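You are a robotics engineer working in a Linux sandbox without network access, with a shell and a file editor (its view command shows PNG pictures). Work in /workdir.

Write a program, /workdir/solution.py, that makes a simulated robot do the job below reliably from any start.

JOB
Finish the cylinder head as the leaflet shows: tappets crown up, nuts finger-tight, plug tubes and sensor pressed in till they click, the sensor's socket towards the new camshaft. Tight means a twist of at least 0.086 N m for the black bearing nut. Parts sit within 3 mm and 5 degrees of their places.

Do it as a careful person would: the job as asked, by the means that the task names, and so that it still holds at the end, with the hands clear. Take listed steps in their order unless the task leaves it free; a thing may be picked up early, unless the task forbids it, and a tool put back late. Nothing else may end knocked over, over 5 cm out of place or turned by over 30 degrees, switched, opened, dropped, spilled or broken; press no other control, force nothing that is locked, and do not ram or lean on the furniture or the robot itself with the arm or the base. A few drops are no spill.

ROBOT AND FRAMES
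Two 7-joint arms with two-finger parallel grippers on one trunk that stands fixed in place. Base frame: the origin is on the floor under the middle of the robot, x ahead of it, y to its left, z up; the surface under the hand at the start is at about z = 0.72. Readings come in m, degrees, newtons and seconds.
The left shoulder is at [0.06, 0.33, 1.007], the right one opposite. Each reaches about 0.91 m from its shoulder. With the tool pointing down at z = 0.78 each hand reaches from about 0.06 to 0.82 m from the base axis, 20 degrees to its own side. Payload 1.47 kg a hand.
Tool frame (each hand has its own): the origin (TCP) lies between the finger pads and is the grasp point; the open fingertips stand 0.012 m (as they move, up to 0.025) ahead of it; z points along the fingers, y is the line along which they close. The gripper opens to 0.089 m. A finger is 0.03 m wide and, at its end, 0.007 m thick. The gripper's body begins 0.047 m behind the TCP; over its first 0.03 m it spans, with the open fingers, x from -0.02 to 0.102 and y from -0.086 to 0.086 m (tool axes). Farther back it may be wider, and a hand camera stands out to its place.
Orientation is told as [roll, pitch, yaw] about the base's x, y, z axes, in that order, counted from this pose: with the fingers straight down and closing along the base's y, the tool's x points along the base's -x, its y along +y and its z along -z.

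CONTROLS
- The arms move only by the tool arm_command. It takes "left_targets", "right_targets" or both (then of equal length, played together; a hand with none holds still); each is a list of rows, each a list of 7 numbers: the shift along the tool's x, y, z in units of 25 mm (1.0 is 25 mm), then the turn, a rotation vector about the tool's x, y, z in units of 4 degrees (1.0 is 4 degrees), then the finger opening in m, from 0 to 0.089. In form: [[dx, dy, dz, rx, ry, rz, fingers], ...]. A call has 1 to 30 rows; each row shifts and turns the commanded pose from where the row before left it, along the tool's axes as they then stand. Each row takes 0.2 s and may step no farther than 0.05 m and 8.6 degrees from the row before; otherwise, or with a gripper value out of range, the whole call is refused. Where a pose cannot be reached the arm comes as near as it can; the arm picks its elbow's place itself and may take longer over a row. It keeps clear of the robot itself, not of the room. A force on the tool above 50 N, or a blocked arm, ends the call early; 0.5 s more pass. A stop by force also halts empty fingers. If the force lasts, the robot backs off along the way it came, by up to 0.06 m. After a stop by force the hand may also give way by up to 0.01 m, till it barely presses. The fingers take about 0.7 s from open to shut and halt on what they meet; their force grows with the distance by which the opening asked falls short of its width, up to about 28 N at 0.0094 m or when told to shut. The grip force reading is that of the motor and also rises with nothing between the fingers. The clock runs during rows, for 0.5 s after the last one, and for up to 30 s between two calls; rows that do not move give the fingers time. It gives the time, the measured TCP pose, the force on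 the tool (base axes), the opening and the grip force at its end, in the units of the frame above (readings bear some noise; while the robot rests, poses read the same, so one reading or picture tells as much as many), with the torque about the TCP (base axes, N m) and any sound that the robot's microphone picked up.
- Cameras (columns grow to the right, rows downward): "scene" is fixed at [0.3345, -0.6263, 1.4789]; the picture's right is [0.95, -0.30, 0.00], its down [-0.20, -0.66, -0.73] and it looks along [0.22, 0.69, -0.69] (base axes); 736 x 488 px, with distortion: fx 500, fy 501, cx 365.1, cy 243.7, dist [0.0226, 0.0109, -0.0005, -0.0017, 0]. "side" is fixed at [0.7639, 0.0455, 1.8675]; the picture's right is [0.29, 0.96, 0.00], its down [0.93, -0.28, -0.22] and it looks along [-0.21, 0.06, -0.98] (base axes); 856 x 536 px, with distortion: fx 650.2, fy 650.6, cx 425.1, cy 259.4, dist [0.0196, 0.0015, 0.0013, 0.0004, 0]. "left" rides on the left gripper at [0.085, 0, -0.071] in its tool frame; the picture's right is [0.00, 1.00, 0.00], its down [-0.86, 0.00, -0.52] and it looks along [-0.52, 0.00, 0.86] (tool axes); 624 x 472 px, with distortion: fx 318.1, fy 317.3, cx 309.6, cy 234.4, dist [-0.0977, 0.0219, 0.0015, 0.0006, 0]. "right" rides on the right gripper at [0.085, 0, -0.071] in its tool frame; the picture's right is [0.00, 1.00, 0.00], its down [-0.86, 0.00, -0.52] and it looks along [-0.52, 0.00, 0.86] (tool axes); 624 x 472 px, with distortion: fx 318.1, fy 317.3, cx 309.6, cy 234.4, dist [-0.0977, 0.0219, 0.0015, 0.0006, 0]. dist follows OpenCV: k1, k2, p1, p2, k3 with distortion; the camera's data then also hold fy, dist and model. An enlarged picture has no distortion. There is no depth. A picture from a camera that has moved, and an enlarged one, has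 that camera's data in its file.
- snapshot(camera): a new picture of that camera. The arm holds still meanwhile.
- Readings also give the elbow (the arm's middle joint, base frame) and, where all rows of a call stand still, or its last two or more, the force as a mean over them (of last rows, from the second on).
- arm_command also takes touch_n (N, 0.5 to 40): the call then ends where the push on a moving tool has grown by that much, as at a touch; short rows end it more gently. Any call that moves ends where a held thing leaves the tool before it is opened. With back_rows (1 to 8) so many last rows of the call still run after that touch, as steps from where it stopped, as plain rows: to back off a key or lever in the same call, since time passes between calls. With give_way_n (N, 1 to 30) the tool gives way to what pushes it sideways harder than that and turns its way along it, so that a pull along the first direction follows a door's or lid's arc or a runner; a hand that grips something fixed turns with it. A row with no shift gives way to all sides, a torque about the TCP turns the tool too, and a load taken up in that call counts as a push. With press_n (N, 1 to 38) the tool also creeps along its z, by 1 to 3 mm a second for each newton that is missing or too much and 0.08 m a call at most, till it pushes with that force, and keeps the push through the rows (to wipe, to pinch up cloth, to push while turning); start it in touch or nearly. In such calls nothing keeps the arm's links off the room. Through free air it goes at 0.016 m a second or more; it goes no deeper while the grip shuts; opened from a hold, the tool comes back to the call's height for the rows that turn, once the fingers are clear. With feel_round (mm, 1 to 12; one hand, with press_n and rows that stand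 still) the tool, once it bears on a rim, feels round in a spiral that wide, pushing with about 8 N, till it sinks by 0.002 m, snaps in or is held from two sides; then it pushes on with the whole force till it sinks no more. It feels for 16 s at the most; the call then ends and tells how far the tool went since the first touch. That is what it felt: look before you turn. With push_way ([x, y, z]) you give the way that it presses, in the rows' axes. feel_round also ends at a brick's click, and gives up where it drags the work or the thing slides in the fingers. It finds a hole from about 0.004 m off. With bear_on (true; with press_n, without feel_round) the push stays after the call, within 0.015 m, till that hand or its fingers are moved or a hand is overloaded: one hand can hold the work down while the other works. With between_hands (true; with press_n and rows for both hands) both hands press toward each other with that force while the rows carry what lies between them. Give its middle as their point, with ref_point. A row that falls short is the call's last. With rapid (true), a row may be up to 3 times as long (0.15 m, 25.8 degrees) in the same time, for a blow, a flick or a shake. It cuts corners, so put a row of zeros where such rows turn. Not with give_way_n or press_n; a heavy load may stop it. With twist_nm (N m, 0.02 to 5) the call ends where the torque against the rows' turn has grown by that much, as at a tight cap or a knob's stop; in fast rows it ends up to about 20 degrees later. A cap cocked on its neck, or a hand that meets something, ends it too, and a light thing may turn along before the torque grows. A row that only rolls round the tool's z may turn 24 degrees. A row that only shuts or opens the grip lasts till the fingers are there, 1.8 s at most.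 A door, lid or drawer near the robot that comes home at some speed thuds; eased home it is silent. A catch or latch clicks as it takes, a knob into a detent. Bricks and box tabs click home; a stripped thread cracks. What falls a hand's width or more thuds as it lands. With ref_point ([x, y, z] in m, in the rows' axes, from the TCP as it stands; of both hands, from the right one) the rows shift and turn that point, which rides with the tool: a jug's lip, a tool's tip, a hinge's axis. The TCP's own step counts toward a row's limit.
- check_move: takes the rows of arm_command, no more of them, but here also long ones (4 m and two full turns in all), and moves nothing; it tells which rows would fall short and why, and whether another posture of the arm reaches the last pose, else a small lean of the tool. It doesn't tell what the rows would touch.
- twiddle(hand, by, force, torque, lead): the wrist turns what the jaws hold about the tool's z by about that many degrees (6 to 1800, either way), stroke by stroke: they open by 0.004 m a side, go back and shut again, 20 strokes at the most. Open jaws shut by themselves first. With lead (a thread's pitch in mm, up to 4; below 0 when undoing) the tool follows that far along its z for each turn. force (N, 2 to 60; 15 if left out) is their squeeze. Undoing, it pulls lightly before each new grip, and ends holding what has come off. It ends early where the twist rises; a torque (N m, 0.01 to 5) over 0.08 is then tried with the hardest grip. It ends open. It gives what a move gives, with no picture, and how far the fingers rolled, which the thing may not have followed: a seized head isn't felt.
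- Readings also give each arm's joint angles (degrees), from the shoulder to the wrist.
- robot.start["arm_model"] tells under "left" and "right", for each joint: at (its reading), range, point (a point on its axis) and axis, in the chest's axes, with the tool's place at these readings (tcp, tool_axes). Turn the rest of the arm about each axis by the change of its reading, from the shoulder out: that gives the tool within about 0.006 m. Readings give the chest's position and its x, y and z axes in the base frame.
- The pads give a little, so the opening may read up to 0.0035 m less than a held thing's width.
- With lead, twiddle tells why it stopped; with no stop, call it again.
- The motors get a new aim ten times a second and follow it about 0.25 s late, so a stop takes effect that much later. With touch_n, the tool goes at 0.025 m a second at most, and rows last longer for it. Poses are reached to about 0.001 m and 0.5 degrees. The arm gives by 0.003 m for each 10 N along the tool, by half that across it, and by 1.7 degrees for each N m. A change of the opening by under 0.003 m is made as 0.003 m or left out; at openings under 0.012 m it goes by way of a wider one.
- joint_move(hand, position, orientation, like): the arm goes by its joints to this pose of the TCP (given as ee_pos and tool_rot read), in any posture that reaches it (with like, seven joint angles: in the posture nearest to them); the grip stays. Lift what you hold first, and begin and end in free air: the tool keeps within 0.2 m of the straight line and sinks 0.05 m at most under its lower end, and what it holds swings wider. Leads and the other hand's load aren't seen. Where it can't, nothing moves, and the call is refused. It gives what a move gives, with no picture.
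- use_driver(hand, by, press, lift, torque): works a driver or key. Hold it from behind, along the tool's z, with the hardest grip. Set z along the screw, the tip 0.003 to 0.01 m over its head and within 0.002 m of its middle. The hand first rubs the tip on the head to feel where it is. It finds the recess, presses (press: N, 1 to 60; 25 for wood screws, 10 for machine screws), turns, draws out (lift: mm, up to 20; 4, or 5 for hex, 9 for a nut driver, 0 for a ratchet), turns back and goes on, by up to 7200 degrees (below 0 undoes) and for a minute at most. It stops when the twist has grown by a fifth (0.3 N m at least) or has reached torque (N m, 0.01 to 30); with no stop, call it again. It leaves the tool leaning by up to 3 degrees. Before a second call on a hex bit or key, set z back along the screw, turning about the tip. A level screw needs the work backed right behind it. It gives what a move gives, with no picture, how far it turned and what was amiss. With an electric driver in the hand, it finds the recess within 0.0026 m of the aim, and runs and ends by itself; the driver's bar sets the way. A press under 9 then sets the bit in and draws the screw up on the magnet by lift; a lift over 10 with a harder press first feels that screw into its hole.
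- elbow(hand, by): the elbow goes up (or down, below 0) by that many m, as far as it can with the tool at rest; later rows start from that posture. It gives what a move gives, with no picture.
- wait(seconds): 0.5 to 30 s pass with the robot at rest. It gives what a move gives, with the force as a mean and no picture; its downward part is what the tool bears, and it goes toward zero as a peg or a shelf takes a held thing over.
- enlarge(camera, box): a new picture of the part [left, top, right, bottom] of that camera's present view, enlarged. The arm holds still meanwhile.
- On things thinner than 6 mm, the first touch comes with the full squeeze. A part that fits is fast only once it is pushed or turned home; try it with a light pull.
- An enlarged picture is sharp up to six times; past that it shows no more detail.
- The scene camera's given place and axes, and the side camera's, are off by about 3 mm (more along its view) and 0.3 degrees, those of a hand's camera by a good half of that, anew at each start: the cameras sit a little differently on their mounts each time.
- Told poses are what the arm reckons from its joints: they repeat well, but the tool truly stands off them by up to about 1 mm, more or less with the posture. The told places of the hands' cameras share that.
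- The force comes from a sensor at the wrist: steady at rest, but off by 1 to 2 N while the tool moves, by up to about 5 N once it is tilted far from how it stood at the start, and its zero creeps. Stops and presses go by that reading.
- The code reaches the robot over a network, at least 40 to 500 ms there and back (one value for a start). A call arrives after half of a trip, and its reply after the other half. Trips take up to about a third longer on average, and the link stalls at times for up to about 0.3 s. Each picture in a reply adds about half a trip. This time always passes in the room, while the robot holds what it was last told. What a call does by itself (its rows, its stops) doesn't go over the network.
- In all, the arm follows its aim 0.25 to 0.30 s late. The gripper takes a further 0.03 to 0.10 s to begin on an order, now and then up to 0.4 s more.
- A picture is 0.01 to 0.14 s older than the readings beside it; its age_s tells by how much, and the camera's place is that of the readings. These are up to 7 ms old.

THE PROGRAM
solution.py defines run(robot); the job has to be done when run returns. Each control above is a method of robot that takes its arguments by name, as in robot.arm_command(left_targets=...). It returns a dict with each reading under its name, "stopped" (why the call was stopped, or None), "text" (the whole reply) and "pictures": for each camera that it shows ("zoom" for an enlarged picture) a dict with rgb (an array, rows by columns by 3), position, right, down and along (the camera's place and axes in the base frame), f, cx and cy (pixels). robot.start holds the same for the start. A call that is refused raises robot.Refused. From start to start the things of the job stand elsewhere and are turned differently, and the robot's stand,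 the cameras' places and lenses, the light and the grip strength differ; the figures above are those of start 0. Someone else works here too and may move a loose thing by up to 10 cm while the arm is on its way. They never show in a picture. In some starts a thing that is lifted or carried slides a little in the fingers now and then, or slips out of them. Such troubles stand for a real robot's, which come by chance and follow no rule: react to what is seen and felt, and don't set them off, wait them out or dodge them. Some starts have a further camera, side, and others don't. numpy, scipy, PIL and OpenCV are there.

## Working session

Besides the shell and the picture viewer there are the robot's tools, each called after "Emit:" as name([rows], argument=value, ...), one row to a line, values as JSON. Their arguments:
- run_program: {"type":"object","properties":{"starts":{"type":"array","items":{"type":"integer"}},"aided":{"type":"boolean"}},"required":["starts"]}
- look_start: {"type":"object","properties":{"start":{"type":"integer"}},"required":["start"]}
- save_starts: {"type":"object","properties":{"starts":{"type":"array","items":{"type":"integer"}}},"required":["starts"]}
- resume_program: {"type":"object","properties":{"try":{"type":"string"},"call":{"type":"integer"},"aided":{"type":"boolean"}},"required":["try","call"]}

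Start 0 reads:
t: 0.0
left_ee_pos: [0.4641, 0.3352, 1.0397]
left_tool_rot: [0.0, 0.0, 0.0]
left_ft_force: [0.0, 0.0, 0.0]
left_moment: [0.0, 0.0, 0.0]
left_gripper_width: 0.0888
left_gripper_force: 0.1
left_joint angles: [-57.7, -23.4, 47.9, 119.5, 17.6, 77.2, 163.8]
left_elbow: [0.0478, 0.238, 1.2899]
right_ee_pos: [0.4608, -0.0405, 1.1217]
right_tool_rot: [0.0, 0.0, 0.0]
right_ft_force: [0.0, 0.0, 0.0]
right_moment: [0.0, 0.0, 0.0]
right_gripper_width: 0.0888
right_gripper_force: 0.1
right_joint angles: [25.6, 4.5, 10.9, 86.3, -0.8, 89.3, -143.5]
right_elbow: [0.1231, -0.2891, 1.2949]
chest position: [-0.0002, -0.0001, 1.007]
chest axes: [[1.0, -0.0002, 0.0], [0.0002, 1.0, 0.0], [0.0, 0.0, 1.0]]
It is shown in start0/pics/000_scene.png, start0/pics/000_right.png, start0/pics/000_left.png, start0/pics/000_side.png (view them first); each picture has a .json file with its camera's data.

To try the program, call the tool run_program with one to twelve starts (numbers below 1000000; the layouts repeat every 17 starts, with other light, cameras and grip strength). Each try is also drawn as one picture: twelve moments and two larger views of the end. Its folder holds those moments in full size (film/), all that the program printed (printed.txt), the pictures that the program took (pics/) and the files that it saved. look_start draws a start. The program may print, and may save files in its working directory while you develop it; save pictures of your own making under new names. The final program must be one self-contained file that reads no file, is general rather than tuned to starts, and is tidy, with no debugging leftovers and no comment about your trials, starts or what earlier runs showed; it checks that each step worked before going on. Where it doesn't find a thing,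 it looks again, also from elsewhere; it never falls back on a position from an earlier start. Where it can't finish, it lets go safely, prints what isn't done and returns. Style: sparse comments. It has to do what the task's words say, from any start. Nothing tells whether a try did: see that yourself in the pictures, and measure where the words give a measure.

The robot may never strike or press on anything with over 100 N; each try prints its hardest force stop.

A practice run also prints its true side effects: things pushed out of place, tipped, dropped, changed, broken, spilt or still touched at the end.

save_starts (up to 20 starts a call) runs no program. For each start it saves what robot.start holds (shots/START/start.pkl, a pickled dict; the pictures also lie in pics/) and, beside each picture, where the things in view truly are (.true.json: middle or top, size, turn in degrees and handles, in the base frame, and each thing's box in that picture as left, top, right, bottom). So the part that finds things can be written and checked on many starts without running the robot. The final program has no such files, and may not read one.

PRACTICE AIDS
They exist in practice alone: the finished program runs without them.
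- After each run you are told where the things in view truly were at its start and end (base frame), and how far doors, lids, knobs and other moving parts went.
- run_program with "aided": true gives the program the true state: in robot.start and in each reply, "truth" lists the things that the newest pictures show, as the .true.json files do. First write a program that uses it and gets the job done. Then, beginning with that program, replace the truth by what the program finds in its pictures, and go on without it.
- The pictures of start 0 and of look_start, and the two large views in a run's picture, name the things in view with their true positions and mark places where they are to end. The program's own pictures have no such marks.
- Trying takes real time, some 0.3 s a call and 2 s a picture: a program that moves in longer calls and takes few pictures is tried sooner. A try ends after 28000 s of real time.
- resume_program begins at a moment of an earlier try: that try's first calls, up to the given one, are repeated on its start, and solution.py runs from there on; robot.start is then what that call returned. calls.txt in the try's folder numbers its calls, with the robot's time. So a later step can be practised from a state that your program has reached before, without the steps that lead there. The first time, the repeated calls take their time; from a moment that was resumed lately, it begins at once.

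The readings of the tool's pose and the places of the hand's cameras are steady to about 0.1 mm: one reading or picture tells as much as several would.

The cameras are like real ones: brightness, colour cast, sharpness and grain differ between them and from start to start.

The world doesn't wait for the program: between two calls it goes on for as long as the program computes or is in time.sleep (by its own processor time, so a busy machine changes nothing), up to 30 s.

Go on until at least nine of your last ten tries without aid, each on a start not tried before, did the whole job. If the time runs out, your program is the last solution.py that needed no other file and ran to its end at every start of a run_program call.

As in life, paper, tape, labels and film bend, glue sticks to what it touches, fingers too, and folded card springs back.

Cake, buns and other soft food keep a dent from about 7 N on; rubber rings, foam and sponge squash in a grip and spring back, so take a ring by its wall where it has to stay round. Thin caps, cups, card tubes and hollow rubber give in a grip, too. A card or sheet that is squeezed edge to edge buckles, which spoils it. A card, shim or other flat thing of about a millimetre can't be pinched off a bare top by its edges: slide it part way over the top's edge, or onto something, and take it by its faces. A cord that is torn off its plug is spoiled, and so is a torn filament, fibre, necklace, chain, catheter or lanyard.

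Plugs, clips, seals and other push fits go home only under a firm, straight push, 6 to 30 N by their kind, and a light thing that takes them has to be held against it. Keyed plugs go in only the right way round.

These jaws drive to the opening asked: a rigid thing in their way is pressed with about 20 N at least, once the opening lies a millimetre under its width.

```bash
cd /workdir; ls -laR . | head -50; for f in start0/pics/*.json; do echo $f; cat $f; echo; done; nproc; free -g; python3 -c "import sys,numpy,scipy,cv2;print(sys.version,numpy.__version__,scipy.__version__,cv2.__version__)"
```

```text
.:
total 16
drwxr-xr-x  4 agent agent 4096 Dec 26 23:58 .
drwxr-xr-x 22 root  root  4096 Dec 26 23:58 ..
drwxr-xr-x  2 agent agent 4096 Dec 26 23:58 pics
drwxr-xr-x  3 agent agent 4096 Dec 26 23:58 start0

./pics:
total 8
drwxr-xr-x 2 agent agent 4096 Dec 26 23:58 .
drwxr-xr-x 4 agent agent 4096 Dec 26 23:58 ..

./start0:
total 12
drwxr-xr-x 3 agent agent 4096 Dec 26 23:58 .
drwxr-xr-x 4 agent agent 4096 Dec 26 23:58 ..
drwxr-xr-x 2 agent agent 4096 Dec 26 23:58 pics

./start0/pics:
total 1952
drwxr-xr-x 2 agent agent   4096 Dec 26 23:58 .
drwxr-xr-x 3 agent agent   4096 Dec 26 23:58 ..
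-rw-r--r-- 1 agent agent    272 Jan  1  1970 000_left.json
-rw-r--r-- 1 agent agent 395242 Jan  1  1970 000_left.png
-rw-r--r-- 1 agent agent    272 Jan  1  1970 000_right.json
-rw-r--r-- 1 agent agent 443003 Jan  1  1970 000_right.png
-rw-r--r-- 1 agent agent    276 Jan  1  1970 000_scene.json
-rw-r--r-- 1 agent agent 501780 Jan  1  1970 000_scene.png
-rw-r--r-- 1 agent agent    274 Jan  1  1970 000_side.json
-rw-r--r-- 1 agent agent 624759 Jan  1  1970 000_side.png
start0/pics/000_left.json
{"position": [0.3801, 0.3358, 1.1107], "right": [-0.0004, 1.0, 0.0013], "down": [0.8554, -0.0003, 0.518], "along": [0.518, 0.0013, -0.8554], "f": 318.1, "cx": 309.6, "cy": 234.4, "fy": 317.3, "dist": [-0.0977, 0.0219, 0.0015, 0.0006, 0], "model": "radial", "age_s": 0.023}
start0/pics/000_right.json
{"position": [0.376, -0.0411, 1.1929], "right": [-0.0002, 1.0, 0.0013], "down": [0.856, -0.0005, 0.5171], "along": [0.5171, 0.0012, -0.856], "f": 318.1, "cx": 309.6, "cy": 234.4, "fy": 317.3, "dist": [-0.0977, 0.0219, 0.0015, 0.0006, 0], "model": "radial", "age_s": 0.028}
start0/pics/000_scene.json
{"position": [0.3345, -0.6263, 1.4789], "right": [0.9544, -0.2985, 0.0], "down": [-0.205, -0.6555, -0.7268], "along": [0.217, 0.6937, -0.6869], "f": 500.0, "cx": 365.1, "cy": 243.7, "fy": 501.0, "dist": [0.0226, 0.0109, -0.0005, -0.0017, 0], "model": "radial", "age_s": 0.079}
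start0/pics/000_side.json
{"position": [0.7639, 0.0455, 1.8675], "right": [0.2885, 0.9575, 0.0], "down": [0.9341, -0.2814, -0.2196], "along": [-0.2103, 0.0634, -0.9756], "f": 650.2, "cx": 425.1, "cy": 259.4, "fy": 650.6, "dist": [0.0196, 0.0015, 0.0013, 0.0004, 0], "model": "radial", "age_s": 0.125}
2
               total        used        free      shared  buff/cache   available
Mem:               3           0           3           0           0           3
Swap:              0           0           0
3.13.15 (main, Aug  5 2026, 12:25:43) [GCC 15.3.0] 2.3.5 1.16.1 4.12.0
```

View /workdir/start0/pics/000_scene.png

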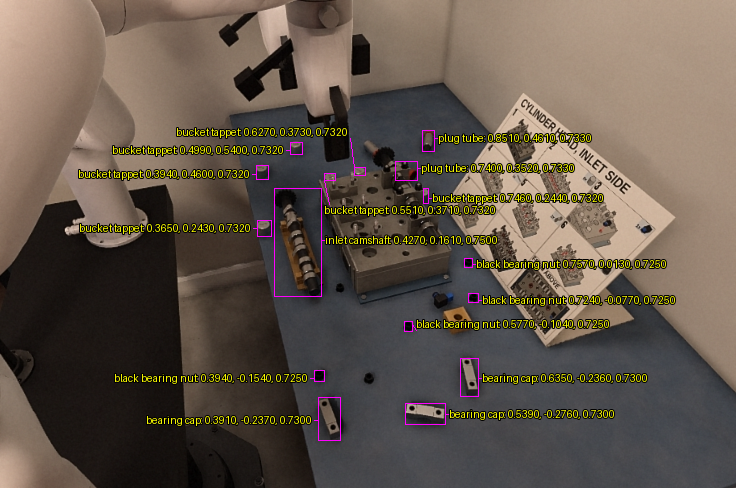

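View /workdir/start0/pics/000_right.png

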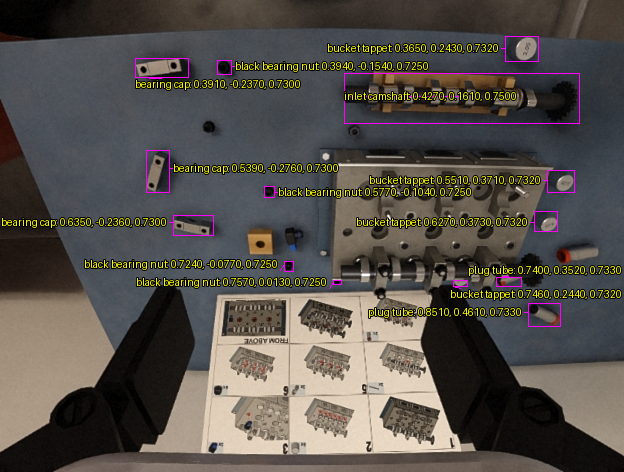

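View /workdir/start0/pics/000_left.png

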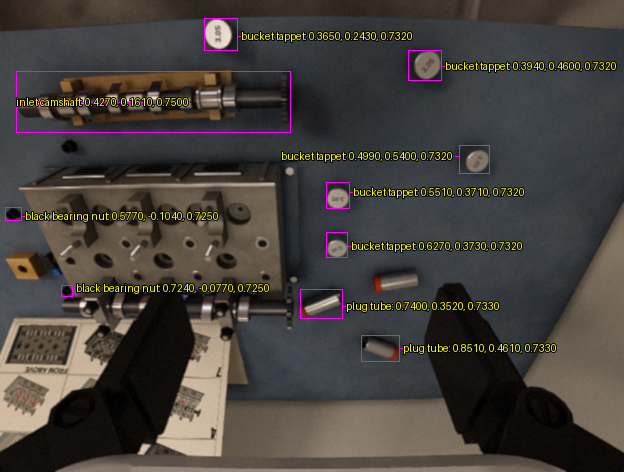

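View /workdir/start0/pics/000_side.png

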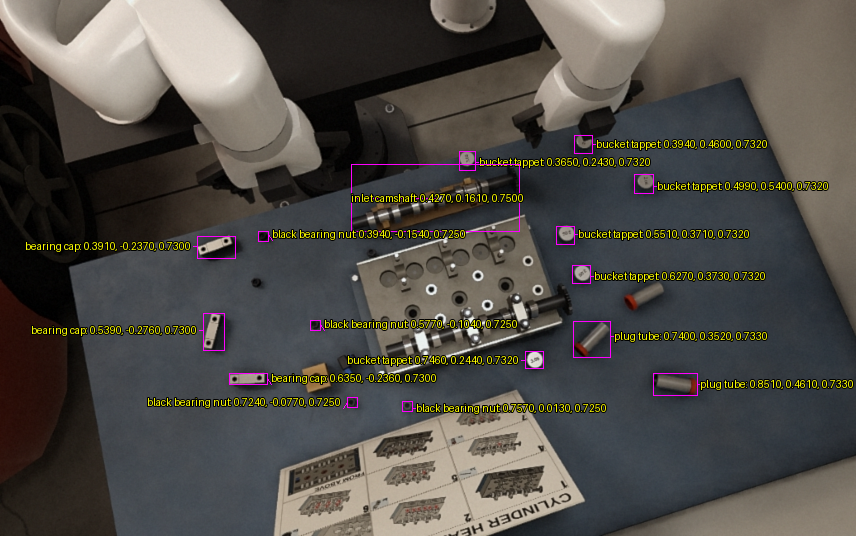

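Emit:
save_starts(starts=[0,1,2,3,4,5,6,7,8,9,10,11,12,13,14,15,16])

```text
shots/0: start.pkl, pics/000_scene.true.json, pics/000_right.true.json, pics/000_left.true.json, pics/000_side.true.json
shots/1: start.pkl, pics/000_scene.true.json, pics/000_right.true.json, pics/000_left.true.json, pics/000_side.true.json
shots/2: start.pkl, pics/000_scene.true.json, pics/000_right.true.json, pics/000_left.true.json, pics/000_side.true.json
shots/3: start.pkl, pics/000_scene.true.json, pics/000_right.true.json, pics/000_left.true.json, pics/000_side.true.json
shots/4: start.pkl, pics/000_scene.true.json, pics/000_right.true.json, pics/000_left.true.json, pics/000_side.true.json
shots/5: start.pkl, pics/000_scene.true.json, pics/000_right.true.json, pics/000_left.true.json, pics/000_side.true.json
shots/6: start.pkl, pics/000_scene.true.json, pics/000_right.true.json, pics/000_left.true.json, pics/000_side.true.json
shots/7: start.pkl, pics/000_scene.true.json, pics/000_right.true.json, pics/000_left.true.json, pics/000_side.true.json
shots/8: start.pkl, pics/000_scene.true.json, pics/000_right.true.json, pics/000_left.true.json, pics/000_side.true.json
shots/9: start.pkl, pics/000_scene.true.json, pics/000_right.true.json, pics/000_left.true.json, pics/000_side.true.json
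shots/10: start.pkl, pics/000_scene.true.json, pics/000_right.true.json, pics/000_left.true.json, pics/000_side.true.json
shots/11: start.pkl, pics/000_scene.true.json, pics/000_right.true.json, pics/000_left.true.json, pics/000_side.true.json
shots/12: start.pkl, pics/000_scene.true.json, pics/000_right.true.json, pics/000_left.true.json, pics/000_side.true.json
shots/13: start.pkl, pics/000_scene.true.json, pics/000_right.true.json, pics/000_left.true.json, pics/000_side.true.json
shots/14: start.pkl, pics/000_scene.true.json, pics/000_right.true.json, pics/000_left.true.json, pics/000_side.true.json
shots/15: start.pkl, pics/000_scene.true.json, pics/000_right.true.json, pics/000_left.true.json, pics/000_side.true.json
shots/16: start.pkl, pics/000_scene.true.json, pics/000_right.true.json, pics/000_left.true.json, pics/000_side.true.json
```

```bash
cd /workdir; ls -R shots | head -40; cat shots/0/pics/*scene*.true.json
```

```text
shots:
0
1
10
11
12
13
14
15
16
2
3
4
5
6
7
8
9

shots/0:
pics
start.pkl

shots/0/pics:
000_left.json
000_left.png
000_left.true.json
000_right.json
000_right.png
000_right.true.json
000_scene.json
000_scene.png
000_scene.true.json
000_side.json
000_side.png
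000_side.true.json

shots/1:
pics
start.pkl
{"time_s": 0.0, "things": [{"name": "bucket tappet", "centre": [0.551, 0.371, 0.732], "size": [0.028, 0.028, 0.024], "yaw": -92.0, "tilt": 0, "foot_top_z": [0.72, 0.744], "box": [324, 173, 335, 180]}, {"name": "bucket tappet", "centre": [0.365, 0.243, 0.732], "size": [0.028, 0.028, 0.024], "yaw": 175.0, "tilt": 0, "foot_top_z": [0.72, 0.744], "box": [257, 220, 271, 236]}, {"name": "bucket tappet", "centre": [0.746, 0.244, 0.732], "size": [0.028, 0.028, 0.024], "yaw": 95.0, "tilt": 0, "foot_top_z": [0.72, 0.744], "box": [423, 188, 428, 203]}, {"name": "bucket tappet", "centre": [0.394, 0.46, 0.732], "size": [0.028, 0.028, 0.024], "yaw": 145.0, "tilt": 0, "foot_top_z": [0.72, 0.744], "box": [256, 165, 268, 179]}, {"name": "bucket tappet", "centre": [0.499, 0.54, 0.732], "size": [0.028, 0.028, 0.024], "yaw": -16.0, "tilt": 0, "foot_top_z": [0.72, 0.744], "box": [290, 142, 302, 154]}, {"name": "bucket tappet", "centre": [0.627, 0.373, 0.732], "size": [0.028, 0.028, 0.024], "yaw": -67.0, "tilt": 0, "foot_top_z": [0.72, 0.744], "box": [354, 167, 365, 175]}, {"name": "inlet camshaft", "centre": [0.427, 0.161, 0.75], "size": [0.306, 0.052, 0.053], "yaw": -90.0, "tilt": 5, "foot_top_z": [0.721, 0.779], "box": [274, 188, 321, 296]}, {"name": "bearing cap", "centre": [0.539, -0.276, 0.73], "size": [0.016, 0.06, 0.02], "yaw": 63.0, "tilt": 0, "foot_top_z": [0.72, 0.74], "box": [405, 403, 445, 424]}, {"name": "bearing cap", "centre": [0.635, -0.236, 0.73], "size": [0.016, 0.06, 0.02], "yaw": -14.0, "tilt": 0, "foot_top_z": [0.72, 0.74], "box": [460, 358, 478, 396]}, {"name": "bearing cap", "centre": [0.391, -0.237, 0.73], "size": [0.016, 0.06, 0.02], "yaw": -176.0, "tilt": 0, "foot_top_z": [0.72, 0.74], "box": [318, 397, 340, 440]}, {"name":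 "black bearing nut", "centre": [0.394, -0.154, 0.725], "size": [0.017, 0.017, 0.011], "yaw": 113.0, "tilt": 0, "foot_top_z": [0.72, 0.731], "box": [314, 370, 324, 381]}, {"name": "black bearing nut", "centre": [0.757, 0.013, 0.725], "size": [0.017, 0.017, 0.011], "yaw": -6.0, "tilt": 0, "foot_top_z": [0.72, 0.731], "box": [464, 258, 472, 267]}, {"name": "plug tube", "centre": [0.74, 0.352, 0.733], "size": [0.028, 0.028, 0.064], "yaw": 116.0, "tilt": 89, "foot_top_z": [0.719, 0.748], "box": [395, 161, 417, 180]}, {"name": "black bearing nut", "centre": [0.577, -0.104, 0.725], "size": [0.017, 0.017, 0.011], "yaw": 177.0, "tilt": 0, "foot_top_z": [0.72, 0.731], "box": [404, 321, 412, 331]}, {"name": "black bearing nut", "centre": [0.724, -0.077, 0.725], "size": [0.017, 0.017, 0.011], "yaw": -116.0, "tilt": 0, "foot_top_z": [0.72, 0.731], "box": [468, 293, 478, 302]}, {"name": "plug tube", "centre": [0.851, 0.461, 0.733], "size": [0.028, 0.028, 0.064], "yaw": -117.0, "tilt": 89, "foot_top_z": [0.719, 0.748], "box": [422, 130, 434, 151]}]}
```

```bash
cd /workdir; python3 -c "
import json,glob,pickle
for s in range(17):
    th={}
    for f in glob.glob(f'shots/{s}/pics/*.true.json'):
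        for t in json.load(open(f))['things']:
            th[(t['name'],tuple(t['centre']) if 'centre' in t else str(t))]=t
    print('---',s)
    if s<3:
      for k in sorted(th): 
        t=dict(th[k]); t.pop('box'); print(t)
    else: 
      import collections; print(collections.Counter(k[0] for k in th))
d=pickle.load(open('shots/0/start.pkl','rb'))
for k,v in d.items():
    if k!='pictures': print(k,v)
print({k:(v if k!='rgb' else v.shape) for k,v in d['pictures']['left'].items()})
"
```

```text
--- 0Traceback (most recent call last):
  File "<string>", line 11, in <module>
    t=dict(th[k]); t.pop('box'); print(t)
                   ~~~~~^^^^^^^
KeyError: 'box'
```

Emit:
look_start(start=1)

```text
t: 0.0
left_ee_pos: [0.3837, 0.2578, 1.0669]
left_tool_rot: [0.0, -0.1, 0.0]
left_ft_force: [0.0, 0.0, 0.0]
left_moment: [0.0, 0.0, 0.0]
left_gripper_width: 0.0887
left_gripper_force: 0.1
left_joint angles: [81.4, -48.7, -44.6, 125.1, -32.0, 93.2, -133.7]
left_elbow: [0.067, 0.5289, 1.228]
right_ee_pos: [0.4503, -0.1064, 1.0274]
right_tool_rot: [0.0, 0.0, 0.0]
right_ft_force: [0.0, 0.0, 0.0]
right_moment: [0.0, 0.0, 0.0]
right_gripper_width: 0.0887
right_gripper_force: 0.0
right_joint angles: [30.6, -5.6, -0.7, 113.1, -0.1, 72.4, -150.1]
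right_elbow: [0.0809, -0.318, 1.3039]
chest position: [-0.0001, 0.0001, 1.0071]
chest axes: [[1.0, -0.0002, 0.0], [0.0002, 1.0, 0.0], [0.0, 0.0, 1.0]]
pictures: runs/002_start1/pics/000_scene.png, runs/002_start1/pics/000_right.png, runs/002_start1/pics/000_left.png, runs/002_start1/pics/000_side.png
```

```bash
cd /workdir; python3 -c "
import json,glob,pickle
for s in range(17):
    th={}
    for f in glob.glob(f'shots/{s}/pics/*.true.json'):
        for t in json.load(open(f))['things']:
            th[(t['name'],str(t['centre']) if 'centre' in t else str(t))]=t
    print('---',s)
    if s<2:
      for k in sorted(th): 
        t=dict(th[k]); t.pop('box',0); print(t)
    else: 
      import collections; print(dict(collections.Counter(k[0] for k in th)))
d=pickle.load(open('shots/0/start.pkl','rb'))
for k,v in d.items():
    if k!='pictures': print(k,v)
print({k:(v if k!='rgb' else v.shape) for k,v in d['pictures']['left'].items()})
"
```

```text
--- 0
{'name': 'bearing cap', 'centre': [0.391, -0.237, 0.73], 'size': [0.016, 0.06, 0.02], 'yaw': -176.0, 'tilt': 0, 'foot_top_z': [0.72, 0.74]}
{'name': 'bearing cap', 'centre': [0.539, -0.276, 0.73], 'size': [0.016, 0.06, 0.02], 'yaw': 63.0, 'tilt': 0, 'foot_top_z': [0.72, 0.74]}
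{'name': 'bearing cap', 'centre': [0.635, -0.236, 0.73], 'size': [0.016, 0.06, 0.02], 'yaw': -14.0, 'tilt': 0, 'foot_top_z': [0.72, 0.74]}
{'name': 'black bearing nut', 'centre': [0.394, -0.154, 0.725], 'size': [0.017, 0.017, 0.011], 'yaw': 113.0, 'tilt': 0, 'foot_top_z': [0.72, 0.731]}
{'name': 'black bearing nut', 'centre': [0.577, -0.104, 0.725], 'size': [0.017, 0.017, 0.011], 'yaw': 177.0, 'tilt': 0, 'foot_top_z': [0.72, 0.731]}
{'name': 'black bearing nut', 'centre': [0.724, -0.077, 0.725], 'size': [0.017, 0.017, 0.011], 'yaw': -116.0, 'tilt': 0, 'foot_top_z': [0.72, 0.731]}
{'name': 'black bearing nut', 'centre': [0.757, 0.013, 0.725], 'size': [0.017, 0.017, 0.011], 'yaw': -6.0, 'tilt': 0, 'foot_top_z': [0.72, 0.731]}
{'name': 'bucket tappet', 'centre': [0.365, 0.243, 0.732], 'size': [0.028, 0.028, 0.024], 'yaw': 175.0, 'tilt': 0, 'foot_top_z': [0.72, 0.744]}
{'name': 'bucket tappet', 'centre': [0.394, 0.46, 0.732], 'size': [0.028, 0.028, 0.024], 'yaw': 145.0, 'tilt': 0, 'foot_top_z': [0.72, 0.744]}
{'name': 'bucket tappet', 'centre': [0.499, 0.54, 0.732], 'size': [0.028, 0.028, 0.024], 'yaw': -16.0, 'tilt': 0, 'foot_top_z': [0.72, 0.744]}
{'name': 'bucket tappet', 'centre': [0.551, 0.371, 0.732], 'size': [0.028, 0.028, 0.024], 'yaw': -92.0, 'tilt': 0, 'foot_top_z': [0.72, 0.744]}
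{'name': 'bucket tappet', 'centre': [0.627, 0.373, 0.732], 'size': [0.028, 0.028, 0.024], 'yaw': -67.0, 'tilt': 0, 'foot_top_z': [0.72, 0.744]}
{'name': 'bucket tappet', 'centre': [0.746, 0.244, 0.732], 'size': [0.028, 0.028, 0.024], 'yaw': 95.0, 'tilt': 0, 'foot_top_z': [0.72, 0.744]}
{'name': 'inlet camshaft', 'centre': [0.427, 0.161, 0.75], 'size': [0.306, 0.052, 0.053], 'yaw': -90.0, 'tilt': 5, 'foot_top_z': [0.721, 0.779]}
{'name': 'plug tube', 'centre': [0.74, 0.352, 0.733], 'size': [0.028, 0.028, 0.064], 'yaw': 116.0, 'tilt': 89, 'foot_top_z': [0.719, 0.748]}
{'name': 'plug tube', 'centre': [0.851, 0.461, 0.733], 'size': [0.028, 0.028, 0.064], 'yaw': -117.0, 'tilt': 89, 'foot_top_z': [0.719, 0.748]}
--- 1
{'name': 'bearing cap', 'centre': [0.594, -0.405, 0.73], 'size': [0.016, 0.06, 0.02], 'yaw': -124.0, 'tilt': 0, 'foot_top_z': [0.72, 0.74]}
{'name': 'bearing cap', 'centre': [0.75, -0.104, 0.73], 'size': [0.016, 0.06, 0.02], 'yaw': 84.0, 'tilt': 0, 'foot_top_z': [0.72, 0.74]}
{'name': 'bearing cap', 'centre': [0.763, -0.237, 0.73], 'size': [0.016, 0.06, 0.02], 'yaw': 36.0, 'tilt': 0, 'foot_top_z': [0.72, 0.74]}
{'name': 'black bearing nut', 'centre': [0.471, -0.266, 0.725], 'size': [0.017, 0.017, 0.011], 'yaw': -106.0, 'tilt': 0, 'foot_top_z': [0.72, 0.731]}
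{'name': 'black bearing nut', 'centre': [0.509, -0.273, 0.725], 'size': [0.017, 0.017, 0.011], 'yaw': 47.0, 'tilt': 0, 'foot_top_z': [0.72, 0.731]}
{'name': 'black bearing nut', 'centre': [0.543, -0.133, 0.725], 'size': [0.017, 0.017, 0.011], 'yaw': -119.0, 'tilt': 0, 'foot_top_z': [0.72, 0.731]}
{'name': 'black bearing nut', 'centre': [0.639, -0.315, 0.725], 'size': [0.017, 0.017, 0.011], 'yaw': 21.0, 'tilt': 0, 'foot_top_z': [0.72, 0.731]}
{'name': 'bucket tappet', 'centre': [0.458, 0.393, 0.732], 'size': [0.028, 0.028, 0.024], 'yaw': 1.0, 'tilt': 0, 'foot_top_z': [0.72, 0.744]}
{'name': 'bucket tappet', 'centre': [0.472, 0.303, 0.732], 'size': [0.028, 0.028, 0.024], 'yaw': 179.0, 'tilt': 0, 'foot_top_z': [0.72, 0.744]}
{'name': 'bucket tappet', 'centre': [0.519, 0.382, 0.732], 'size': [0.028, 0.028, 0.024], 'yaw': -73.0, 'tilt': 0, 'foot_top_z': [0.72, 0.744]}
{'name': 'bucket tappet', 'centre': [0.553, 0.325, 0.732], 'size': [0.028, 0.028, 0.024], 'yaw': 58.0, 'tilt': 0, 'foot_top_z': [0.72, 0.744]}
{'name': 'bucket tappet', 'centre': [0.789, 0.137, 0.732], 'size': [0.028, 0.028, 0.024], 'yaw': 25.0, 'tilt': 0, 'foot_top_z': [0.72, 0.744]}
{'name': 'bucket tappet', 'centre': [0.87, 0.173, 0.732], 'size': [0.028, 0.028, 0.024], 'yaw': -38.0, 'tilt': 0, 'foot_top_z': [0.72, 0.744]}
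{'name': 'inlet camshaft', 'centre': [0.477, 0.111, 0.75], 'size': [0.306, 0.052, 0.053], 'yaw': -90.0, 'tilt': 5, 'foot_top_z': [0.721, 0.779]}
{'name': 'plug tube', 'centre': [0.659, 0.414, 0.733], 'size': [0.028, 0.028, 0.064], 'yaw': -70.0, 'tilt': 89, 'foot_top_z': [0.719, 0.748]}
{'name': 'plug tube', 'centre': [0.807, 0.302, 0.733], 'size': [0.028, 0.028, 0.064], 'yaw': -103.0, 'tilt': 89, 'foot_top_z': [0.719, 0.748]}
--- 2
{'bucket tappet': 6, 'inlet camshaft': 1, 'bearing cap': 3, 'black bearing nut': 4, 'plug tube': 2}
--- 3
{'bucket tappet': 6, 'inlet camshaft': 1, 'bearing cap': 3, 'black bearing nut': 4, 'plug tube': 2}
--- 4
{'bucket tappet': 6, 'inlet camshaft': 1, 'bearing cap': 3, 'black bearing nut': 4, 'plug tube': 2}
--- 5
{'bucket tappet': 6, 'inlet camshaft': 1, 'bearing cap': 3, 'black bearing nut': 4, 'plug tube': 2}
--- 6
{'bucket tappet': 6, 'inlet camshaft': 1, 'bearing cap': 3, 'black bearing nut': 4, 'plug tube': 2}
--- 7
{'bucket tappet': 6, 'inlet camshaft': 1, 'bearing cap': 3, 'black bearing nut': 4, 'plug tube': 2}
--- 8
{'bucket tappet': 6, 'inlet camshaft': 1, 'bearing cap': 3, 'black bearing nut': 4, 'plug tube': 2}
--- 9
{'bucket tappet': 6, 'inlet camshaft': 1, 'bearing cap': 3, 'black bearing nut': 4, 'plug tube': 2}
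--- 10
{'bucket tappet': 6, 'inlet camshaft': 1, 'bearing cap': 3, 'black bearing nut': 4, 'plug tube': 2}
--- 11
{'bucket tappet': 6, 'inlet camshaft': 1, 'bearing cap': 3, 'black bearing nut': 4, 'plug tube': 2}
--- 12
{'bucket tappet': 6, 'inlet camshaft': 1, 'bearing cap': 3, 'black bearing nut': 4, 'plug tube': 2}
--- 13
{'bucket tappet': 6, 'inlet camshaft': 1, 'bearing cap': 3, 'black bearing nut': 4, 'plug tube': 2}
--- 14
{'bucket tappet': 6, 'inlet camshaft': 1, 'bearing cap': 3, 'black bearing nut': 4, 'plug tube': 2}
--- 15
{'bucket tappet': 6, 'inlet camshaft': 1, 'bearing cap': 3, 'black bearing nut': 4, 'plug tube': 2}
--- 16
{'bucket tappet': 6, 'inlet camshaft': 1, 'bearing cap': 3, 'black bearing nut': 4, 'plug tube': 2}
stopped None
text t: 0.0
left_ee_pos: [0.4641, 0.3352, 1.0397]
left_tool_rot: [0.0, 0.0, 0.0]
left_ft_force: [0.0, 0.0, 0.0]
left_moment: [0.0, 0.0, 0.0]
left_gripper_width: 0.0888
left_gripper_force: 0.1
left_joint angles: [-57.7, -23.4, 47.9, 119.5, 17.6, 77.2, 163.8]
left_elbow: [0.0478, 0.238, 1.2899]
right_ee_pos: [0.4608, -0.0405, 1.1217]
right_tool_rot: [0.0, 0.0, 0.0]
right_ft_force: [0.0, 0.0, 0.0]
right_moment: [0.0, 0.0, 0.0]
right_gripper_width: 0.0888
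right_gripper_force: 0.1
right_joint angles: [25.6, 4.5, 10.9, 86.3, -0.8, 89.3, -143.5]
right_elbow: [0.1231, -0.2891, 1.2949]
chest position: [-0.0002, -0.0001, 1.007]
chest axes: [[1.0, -0.0002, 0.0], [0.0002, 1.0, 0.0], [0.0, 0.0, 1.0]]
t 0.0
left_ee_pos [0.4641, 0.3352, 1.0397]
left_tool_rot [0.0, 0.0, 0.0]
left_ft_force [0.0, 0.0, 0.0]
left_moment [0.0, 0.0, 0.0]
left_gripper_width 0.0888
left_gripper_force 0.1
left_joint angles [-57.7, -23.4, 47.9, 119.5, 17.6, 77.2, 163.8]
left_elbow [0.0478, 0.238, 1.2899]
right_ee_pos [0.4608, -0.0405, 1.1217]
right_tool_rot [0.0, 0.0, 0.0]
right_ft_force [0.0, 0.0, 0.0]
right_moment [0.0, 0.0, 0.0]
right_gripper_width 0.0888
right_gripper_force 0.1
right_joint angles [25.6, 4.5, 10.9, 86.3, -0.8, 89.3, -143.5]
right_elbow [0.1231, -0.2891, 1.2949]
chest position [-0.0002, -0.0001, 1.007]
chest axes [[1.0, -0.0002, 0.0], [0.0002, 1.0, 0.0], [0.0, 0.0, 1.0]]
arm_model {'left': {'at': [-57.74, -23.42, 47.92, 119.52, 17.59, 77.21, 163.75], 'range': [[-175.0, 175.0], [-116.0, 118.0], [-175.0, 175.0], [-3.0, 181.0], [-175.0, 175.0], [-95.0, 178.0], [-175.0, 175.0]], 'point': [[0.06, 0.33, 0.0], [0.06, 0.33, 0.0], [-0.0022, 0.2315, 0.2689], [0.048, 0.238, 0.2829], [0.3909, 0.3137, 0.2794], [0.3909, 0.3137, 0.2794], [0.4639, 0.3351, 0.1825]], 'axis': [[0.0, 0.0, -1.0], [-0.8456, 0.5338, 0.0], [0.2122, 0.3361, -0.9176], [-0.2031, 0.9337, 0.295], [-0.9363, -0.2733, 0.2205], [-0.2802, 0.9599, 0.0002], [-0.0008, -0.0005, 1.0]], 'slides': [False, False, False, False, False, False, False], 'tcp': [0.4641, 0.3351, 0.0327], 'tool_axes': [[-1.0, -0.0004, -0.0008], [-0.0004, 1.0, 0.0005], [0.0008, 0.0005, -1.0]]}, 'right': {'at': [25.61, 4.51, 10.88, 86.27, -0.83, 89.3, -143.54], 'range': [[-175.0, 175.0], [-116.0, 118.0], [-175.0, 175.0], [-3.0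, 181.0], [-175.0, 175.0], [-95.0, 178.0], [-175.0, 175.0]], 'point': [[0.06, -0.33, 0.0], [0.06, -0.33, 0.0], [0.0808, -0.32, 0.2921], [0.1228, -0.2889, 0.288], [0.3997, -0.0857, 0.3613], [0.3997, -0.0857, 0.3613], [0.4608, -0.0405, 0.2643]], 'axis': [[0.0, 0.0, 1.0], [-0.4322, 0.9018, 0.0], [0.0709, 0.034, 0.9969], [-0.5942, 0.8042, 0.0148], [0.8041, 0.5943, -0.0122], [-0.5944, 0.8042, 0.0003], [-0.0002, 0.0002, -1.0]], 'slides': [False, False, False, False, False, False, False], 'tcp': [0.4608, -0.0405, 0.1145], 'tool_axes': [[-1.0, -0.0001, 0.0002], [-0.0001, 1.0, 0.0002], [-0.0002, 0.0002, -1.0]]}}
{'position': array([0.3801, 0.3358, 1.1107]), 'right': array([-4.0e-04,  1.0e+00,  1.3e-03]), 'down': array([ 8.554e-01, -3.000e-04,  5.180e-01]), 'along': array([ 0.518 ,  0.0013, -0.8554]), 'f': 318.1, 'cx': 309.6, 'cy': 234.4, 'fy': 317.3, 'dist': array([-0.0977,  0.0219,  0.0015,  0.0006,  0.    ]), 'model': 'radial', 'age_s': 0.023, 'rgb': (472, 624, 3)}
```

View /workdir/runs/002_start1/pics/000_side.png

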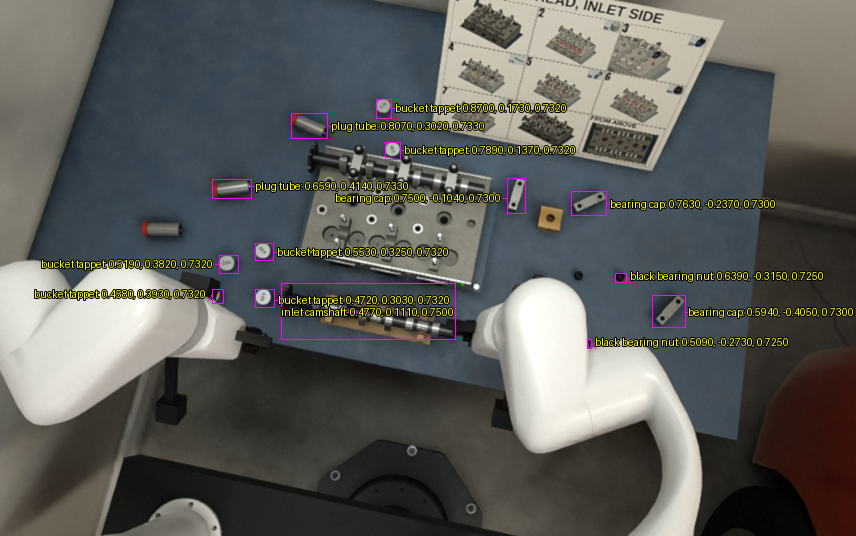

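```bash
cd /workdir; mkdir -p v; python3 -c "
import cv2,numpy as np
for cam in ['scene','side','left','right']:
  for k in range(3):
    ims=[]
    for s in range(k*6,k*6+6):
        if s>16: ims.append(np.zeros((440,660,3),np.uint8)); continue
        im=cv2.imread(f'shots/{s}/pics/000_{cam}.png'); 
        if k==0 and s<3: print(cam,im.shape)
        im=cv2.resize(im,(660,440)); cv2.putText(im,str(s),(10,30),0,1,(0,255,255),2); ims.append(im)
    cv2.imwrite(f'v/all_{cam}{k}.png',np.vstack([np.hstack(ims[:3]),np.hstack(ims[3:])]))
import pickle
for s in range(17):
    d=pickle.load(open(f'shots/{s}/start.pkl','rb'))
    print(s,d['left_ee_pos'],d['right_ee_pos'],d['left_joint angles'],d['right_joint angles'],d['chest position'])
    for c,p in d['pictures'].items(): print('    ',c,p['position'],p['along'],p['f'],p['rgb'].shape)
"
cat > solution.py <<'E'
def run(robot):
    r=robot.enlarge(camera='scene',box=[440,80,690,360])
    print(r['text'])
    print({k:v for k,v in r['pictures']['zoom'].items() if k!='rgb'}, r['pictures']['zoom']['rgb'].shape)
    robot.enlarge(camera='right',box=[200,285,370,400])
    robot.enlarge(camera='right',box=[300,285,470,400])
    robot.enlarge(camera='right',box=[300,130,590,320])
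    r=robot.enlarge(camera='right',box=[230,200,330,280])
    print(r.keys())
    print(r.get('truth'))
    print(robot.start.get('truth'))
    print(dir(robot))
E
```

```text
scene (488, 736, 3)
scene (488, 736, 3)
scene (488, 736, 3)
side (536, 856, 3)
side (536, 856, 3)
side (536, 856, 3)
left (472, 624, 3)
left (472, 624, 3)
left (472, 624, 3)
right (472, 624, 3)
right (472, 624, 3)
right (472, 624, 3)
0 [0.4641, 0.3352, 1.0397] [0.4608, -0.0405, 1.1217] [-57.7, -23.4, 47.9, 119.5, 17.6, 77.2, 163.8] [25.6, 4.5, 10.9, 86.3, -0.8, 89.3, -143.5] [-0.0002, -0.0001, 1.007]
     scene [ 0.3345 -0.6263  1.4789] [ 0.217   0.6937 -0.6869] 500.0 (488, 736, 3)
     right [ 0.376  -0.0411  1.1929] [ 0.5171  0.0012 -0.856 ] 318.1 (472, 624, 3)
     left [0.3801 0.3358 1.1107] [ 0.518   0.0013 -0.8554] 318.1 (472, 624, 3)
     side [0.7639 0.0455 1.8675] [-0.2103  0.0634 -0.9756] 650.2 (536, 856, 3)
1 [0.3837, 0.2578, 1.0669] [0.4503, -0.1064, 1.0274] [81.4, -48.7, -44.6, 125.1, -32.0, 93.2, -133.7] [30.6, -5.6, -0.7, 113.1, -0.1, 72.4, -150.1] [-0.0001, 0.0001, 1.0071]
     scene [0.7869 0.6163 1.7013] [-0.2645 -0.4749 -0.8393] 453.8 (488, 736, 3)
     right [ 0.3653 -0.1062  1.0987] [ 5.163e-01 -7.000e-04 -8.564e-01] 318.1 (472, 624, 3)
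     left [0.2974 0.2577 1.138 ] [ 5.181e-01  4.000e-04 -8.553e-01] 318.1 (472, 624, 3)
     side [ 0.358  -0.0131  1.8882] [ 0.2055  0.0424 -0.9777] 653.4 (536, 856, 3)
2 [0.4313, 0.167, 1.0584] [0.3569, -0.1616, 1.0894] [39.7, -14.8, -13.9, 116.8, -3.7, 77.6, -153.1] [63.6, -30.1, -25.1, 121.7, -12.4, 85.9, -137.6] [0.0001, -0.0001, 1.007]
     scene [ 0.1884 -0.7672  1.6714] [ 0.4562  0.4876 -0.7444] 523.0 (488, 736, 3)
     right [ 0.2715 -0.1615  1.1603] [ 5.191e-01  1.000e-04 -8.547e-01] 318.1 (472, 624, 3)
     left [0.3455 0.1662 1.1295] [ 5.177e-01  1.000e-04 -8.556e-01] 318.1 (472, 624, 3)
     side [ 0.2623 -0.2255  1.9341] [ 0.2885  0.0541 -0.9559] 636.3 (536, 856, 3)
3 [0.4231, 0.3425, 1.0666] [0.3879, -0.0533, 1.1082] [61.7, -37.3, -46.3, 121.1, -26.0, 87.0, -156.6] [35.5, -9.1, 4.2, 103.5, 0.7, 85.5, -140.4] [-0.0001, 0.0, 1.0071]
     scene [ 0.1313 -0.56    1.4805] [ 0.4992  0.5667 -0.6555] 546.1 (488, 736, 3)
     right [ 0.3024 -0.053   1.1792] [ 0.5181  0.0013 -0.8553] 318.1 (472, 624, 3)
     left [0.3384 0.3416 1.1378] [ 0.5174  0.0012 -0.8557] 318.1 (472, 624, 3)
     side [ 0.78   -0.2881  2.1529] [-0.1374  0.2798 -0.9502] 648.9 (536, 856, 3)
4 [0.4376, 0.4683, 1.0296] [0.4627, -0.0042, 1.109] [-71.7, -21.8, 44.2, 121.6, 15.6, 74.9, 146.2] [27.2, 9.2, 13.4, 82.6, -2.1, 88.5, -139.5] [-0.0002, 0.0, 1.0068]
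     scene [ 0.2413 -0.8243  1.4067] [ 0.2936  0.7541 -0.5874] 506.9 (488, 736, 3)
     right [ 0.3773 -0.0037  1.1801] [ 0.5182 -0.0012 -0.8552] 318.1 (472, 624, 3)
     left [0.3518 0.467  1.1004] [ 0.5207  0.0012 -0.8539] 318.1 (472, 624, 3)
     side [ 0.6823 -0.0092  2.2604] [-0.1188  0.0884 -0.989 ] 621.7 (536, 856, 3)
5 [0.4265, 0.1801, 1.0578] [0.3724, -0.1209, 1.1122] [39.1, -16.8, -14.5, 118.7, -4.2, 77.6, -153.9] [58.4, -20.4, -19.5, 112.2, -6.7, 87.4, -139.6] [0.0001, 0.0, 1.0071]
     scene [-0.0099 -1.0541  1.6107] [ 0.4253  0.6664 -0.6124] 649.9 (488, 736, 3)
     right [ 0.2874 -0.1212  1.1836] [ 5.145e-01 -8.000e-04 -8.574e-01] 318.1 (472, 624, 3)
     left [0.3428 0.1803 1.1291] [ 5.17e-01  4.00e-04 -8.56e-01] 318.1 (472, 624, 3)
     side [ 0.2483 -0.1481  1.8431] [ 0.2669  0.0308 -0.9632] 708.2 (536, 856, 3)
6 [0.482, 0.1046, 1.0149] [0.4225, -0.1891, 1.0471] [22.6, 0.2, 5.6, 108.8, 0.0, 71.0, -151.9] [82.3, -29.6, -48.7, 120.7, -22.1, 80.5, -138.5] [0.0002, 0.0, 1.0071]
     scene [ 0.3475 -0.8471  1.5442] [ 0.1937  0.6491 -0.7356] 539.2 (488, 736, 3)
     right [ 0.337  -0.1888  1.1183] [ 5.178e-01  4.000e-04 -8.555e-01] 318.1 (472, 624, 3)
     left [0.3962 0.1035 1.086 ] [ 0.5159  0.001  -0.8566] 318.1 (472, 624, 3)
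     side [0.8227 0.01   1.849 ] [-0.3193 -0.0964 -0.9427] 657.9 (536, 856, 3)
7 [0.4003, 0.2319, 1.1084] [0.4845, -0.094, 1.0683] [78.0, -36.4, -42.3, 115.2, -23.6, 93.1, -139.5] [23.9, 1.3, 5.3, 98.8, -0.1, 79.9, -150.8] [0.0001, 0.0001, 1.0071]
     scene [ 0.2247 -0.6506  1.5442] [ 0.288   0.6125 -0.7362] 628.5 (488, 736, 3)
     right [ 0.3994 -0.0937  1.1396] [ 5.168e-01 -5.000e-04 -8.561e-01] 318.1 (472, 624, 3)
     left [0.3139 0.2311 1.1796] [ 5.17e-01  6.00e-04 -8.56e-01] 318.1 (472, 624, 3)
     side [0.2262 0.2464 1.8763] [ 0.2103 -0.1781 -0.9613] 575.5 (536, 856, 3)
8 [0.3679, 0.1336, 1.0779] [0.4273, -0.1765, 1.0795] [54.3, -23.3, -17.4, 120.3, -6.9, 82.0, -140.8] [83.5, -26.1, -48.1, 113.8, -19.2, 84.6, -139.7] [-0.0, 0.0, 1.0068]
     scene [ 0.4153 -0.7509  1.5079] [ 0.106   0.6896 -0.7164] 485.6 (488, 736, 3)
     right [ 0.3421 -0.1763  1.1505] [ 5.185e-01 -1.000e-04 -8.551e-01] 318.1 (472, 624, 3)
     left [0.2827 0.1328 1.149 ] [ 5.182e-01 -6.000e-04 -8.553e-01] 318.1 (472, 624, 3)
     side [0.3216 0.0933 1.8701] [ 0.2356 -0.1933 -0.9524] 654.6 (536, 856, 3)
9 [0.3588, 0.1563, 1.116] [0.3592, -0.1563, 1.1058] [60.9, -27.4, -22.5, 116.1, -10.0, 89.5, -139.2] [64.8, -28.6, -25.4, 117.9, -11.9, 88.4, -137.5] [0.0, 0.0002, 1.007]
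     scene [ 0.7172 -0.6763  1.5689] [-0.1873  0.6261 -0.7569] 452.7 (488, 736, 3)
     right [ 0.2736 -0.1566  1.1772] [ 5.177e-01 -3.000e-04 -8.556e-01] 318.1 (472, 624, 3)
     left [0.2746 0.1552 1.1871] [ 0.5163 -0.0015 -0.8564] 318.1 (472, 624, 3)
     side [0.0084 0.3006 2.1569] [ 0.3436 -0.176  -0.9225] 730.7 (536, 856, 3)
10 [0.4045, 0.2254, 1.0533] [0.3676, -0.1346, 1.1148] [36.8, -24.3, -16.2, 125.4, -6.8, 78.1, -156.6] [56.9, -22.8, -18.9, 113.6, -7.2, 88.0, -140.3] [0.0, -0.0, 1.007]
     scene [ 0.8326 -0.4806  1.7022] [-0.3654  0.3977 -0.8416] 478.4 (488, 736, 3)
     right [ 0.282  -0.1343  1.1862] [ 0.5186  0.0018 -0.8551] 318.1 (472, 624, 3)
     left [0.3185 0.2241 1.1242] [ 0.5179  0.0022 -0.8554] 318.1 (472, 624, 3)
     side [ 0.0147 -0.6326  1.975 ] [ 0.3198  0.4518 -0.8328] 700.9 (536, 856, 3)
11 [0.3926, 0.2454, 1.0479] [0.3756, -0.1105, 1.1145] [75.3, -41.6, -44.0, 127.4, -27.6, 85.7, -138.2] [52.9, -18.2, -14.6, 110.5, -4.5, 87.1, -140.8] [0.0, -0.0001, 1.007]
     scene [ 0.2125 -1.0732  1.6399] [ 0.2509  0.7635 -0.5951] 649.9 (488, 736, 3)
     right [ 0.29   -0.1105  1.1857] [ 5.166e-01 -3.000e-04 -8.562e-01] 318.1 (472, 624, 3)
     left [0.3077 0.2445 1.1187] [ 5.176e-01  5.000e-04 -8.557e-01] 318.1 (472, 624, 3)
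     side [ 0.7325 -0.0867  1.864 ] [-0.1207  0.1398 -0.9828] 443.1 (536, 856, 3)
12 [0.3884, 0.2522, 1.0635] [0.3855, -0.0713, 1.1178] [81.4, -46.9, -45.2, 125.0, -31.5, 91.7, -134.1] [36.9, -11.4, 1.3, 104.3, 0.3, 87.0, -141.7] [0.0001, -0.0002, 1.007]
     scene [ 0.8093 -0.7394  1.9471] [-0.2374  0.502  -0.8317] 623.3 (488, 736, 3)
     right [ 0.2999 -0.071   1.1889] [ 0.5164 -0.0009 -0.8564] 318.1 (472, 624, 3)
     left [0.303  0.2503 1.1344] [ 0.5184  0.0035 -0.8552] 318.1 (472, 624, 3)
     side [ 0.1575 -0.7168  1.9806] [ 0.2606  0.4843 -0.8352] 731.4 (536, 856, 3)
13 [0.3339, 0.2041, 1.1245] [0.3582, -0.1582, 1.1138] [53.7, -35.4, -18.9, 120.4, -10.8, 93.5, -142.6] [63.2, -28.4, -24.1, 116.8, -11.2, 89.4, -138.2] [-0.0001, -0.0002, 1.0069]
     scene [ 0.1372 -1.069   1.6978] [ 0.2796  0.6915 -0.6661] 649.9 (488, 736, 3)
     right [ 0.2727 -0.1585  1.1848] [ 5.172e-01 -6.000e-04 -8.559e-01] 318.1 (472, 624, 3)
     left [0.2489 0.2031 1.1954] [ 0.5168 -0.0012 -0.8561] 318.1 (472, 624, 3)
     side [ 0.1205 -0.4004  2.1694] [ 0.2334  0.2653 -0.9355] 731.4 (536, 856, 3)
14 [0.4215, 0.1905, 1.0705] [0.3681, -0.1335, 1.085] [38.5, -18.5, -14.6, 118.0, -4.6, 79.9, -154.6] [60.0, -23.8, -21.7, 118.9, -8.6, 83.5, -139.0] [0.0002, 0.0001, 1.007]
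     scene [ 0.7338 -0.8758  1.8293] [-0.1774  0.6177 -0.7661] 649.9 (488, 736, 3)
     right [ 0.283  -0.1331  1.1561] [ 5.150e-01 -3.000e-04 -8.572e-01] 318.1 (472, 624, 3)
     left [0.3361 0.1897 1.1414] [ 5.165e-01 -2.000e-04 -8.563e-01] 318.1 (472, 624, 3)
     side [ 0.2454 -0.2427  1.8254] [ 0.1896  0.2561 -0.9479] 621.5 (536, 856, 3)
15 [0.4265, 0.181, 1.0596] [0.365, -0.1428, 1.0996] [39.0, -16.9, -14.5, 118.5, -4.4, 77.9, -154.0] [58.1, -24.9, -20.3, 117.5, -8.5, 86.1, -139.9] [0.0, 0.0001, 1.0069]
     scene [ 0.2315 -0.8704  1.572 ] [ 0.2463  0.6469 -0.7217] 575.6 (488, 736, 3)
     right [ 0.2799 -0.143   1.1705] [ 5.169e-01 -2.000e-04 -8.560e-01] 318.1 (472, 624, 3)
     left [0.3416 0.1817 1.1305] [ 0.5186  0.0011 -0.855 ] 318.1 (472, 624, 3)
     side [ 0.189  -0.3549  1.8969] [ 0.2319  0.2173 -0.9482] 642.3 (536, 856, 3)
16 [0.4595, 0.4172, 1.0145] [0.3841, -0.0773, 1.0713] [-64.0, -19.7, 45.4, 122.6, 14.6, 72.0, 155.0] [43.6, -13.2, -4.9, 113.7, -1.2, 79.6, -141.0] [0.0001, -0.0001, 1.0069]
     scene [ 0.1392 -1.1103  1.6131] [ 0.2953  0.764  -0.5736] 649.9 (488, 736, 3)
     right [ 0.2991 -0.0777  1.1426] [ 0.5159 -0.0028 -0.8566] 318.1 (472, 624, 3)
     left [0.3759 0.4175 1.0856] [ 0.5175 -0.0019 -0.8557] 318.1 (472, 624, 3)
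     side [0.5037 0.0659 2.3218] [-0.0209 -0.0085 -0.9997] 731.4 (536, 856, 3)
```

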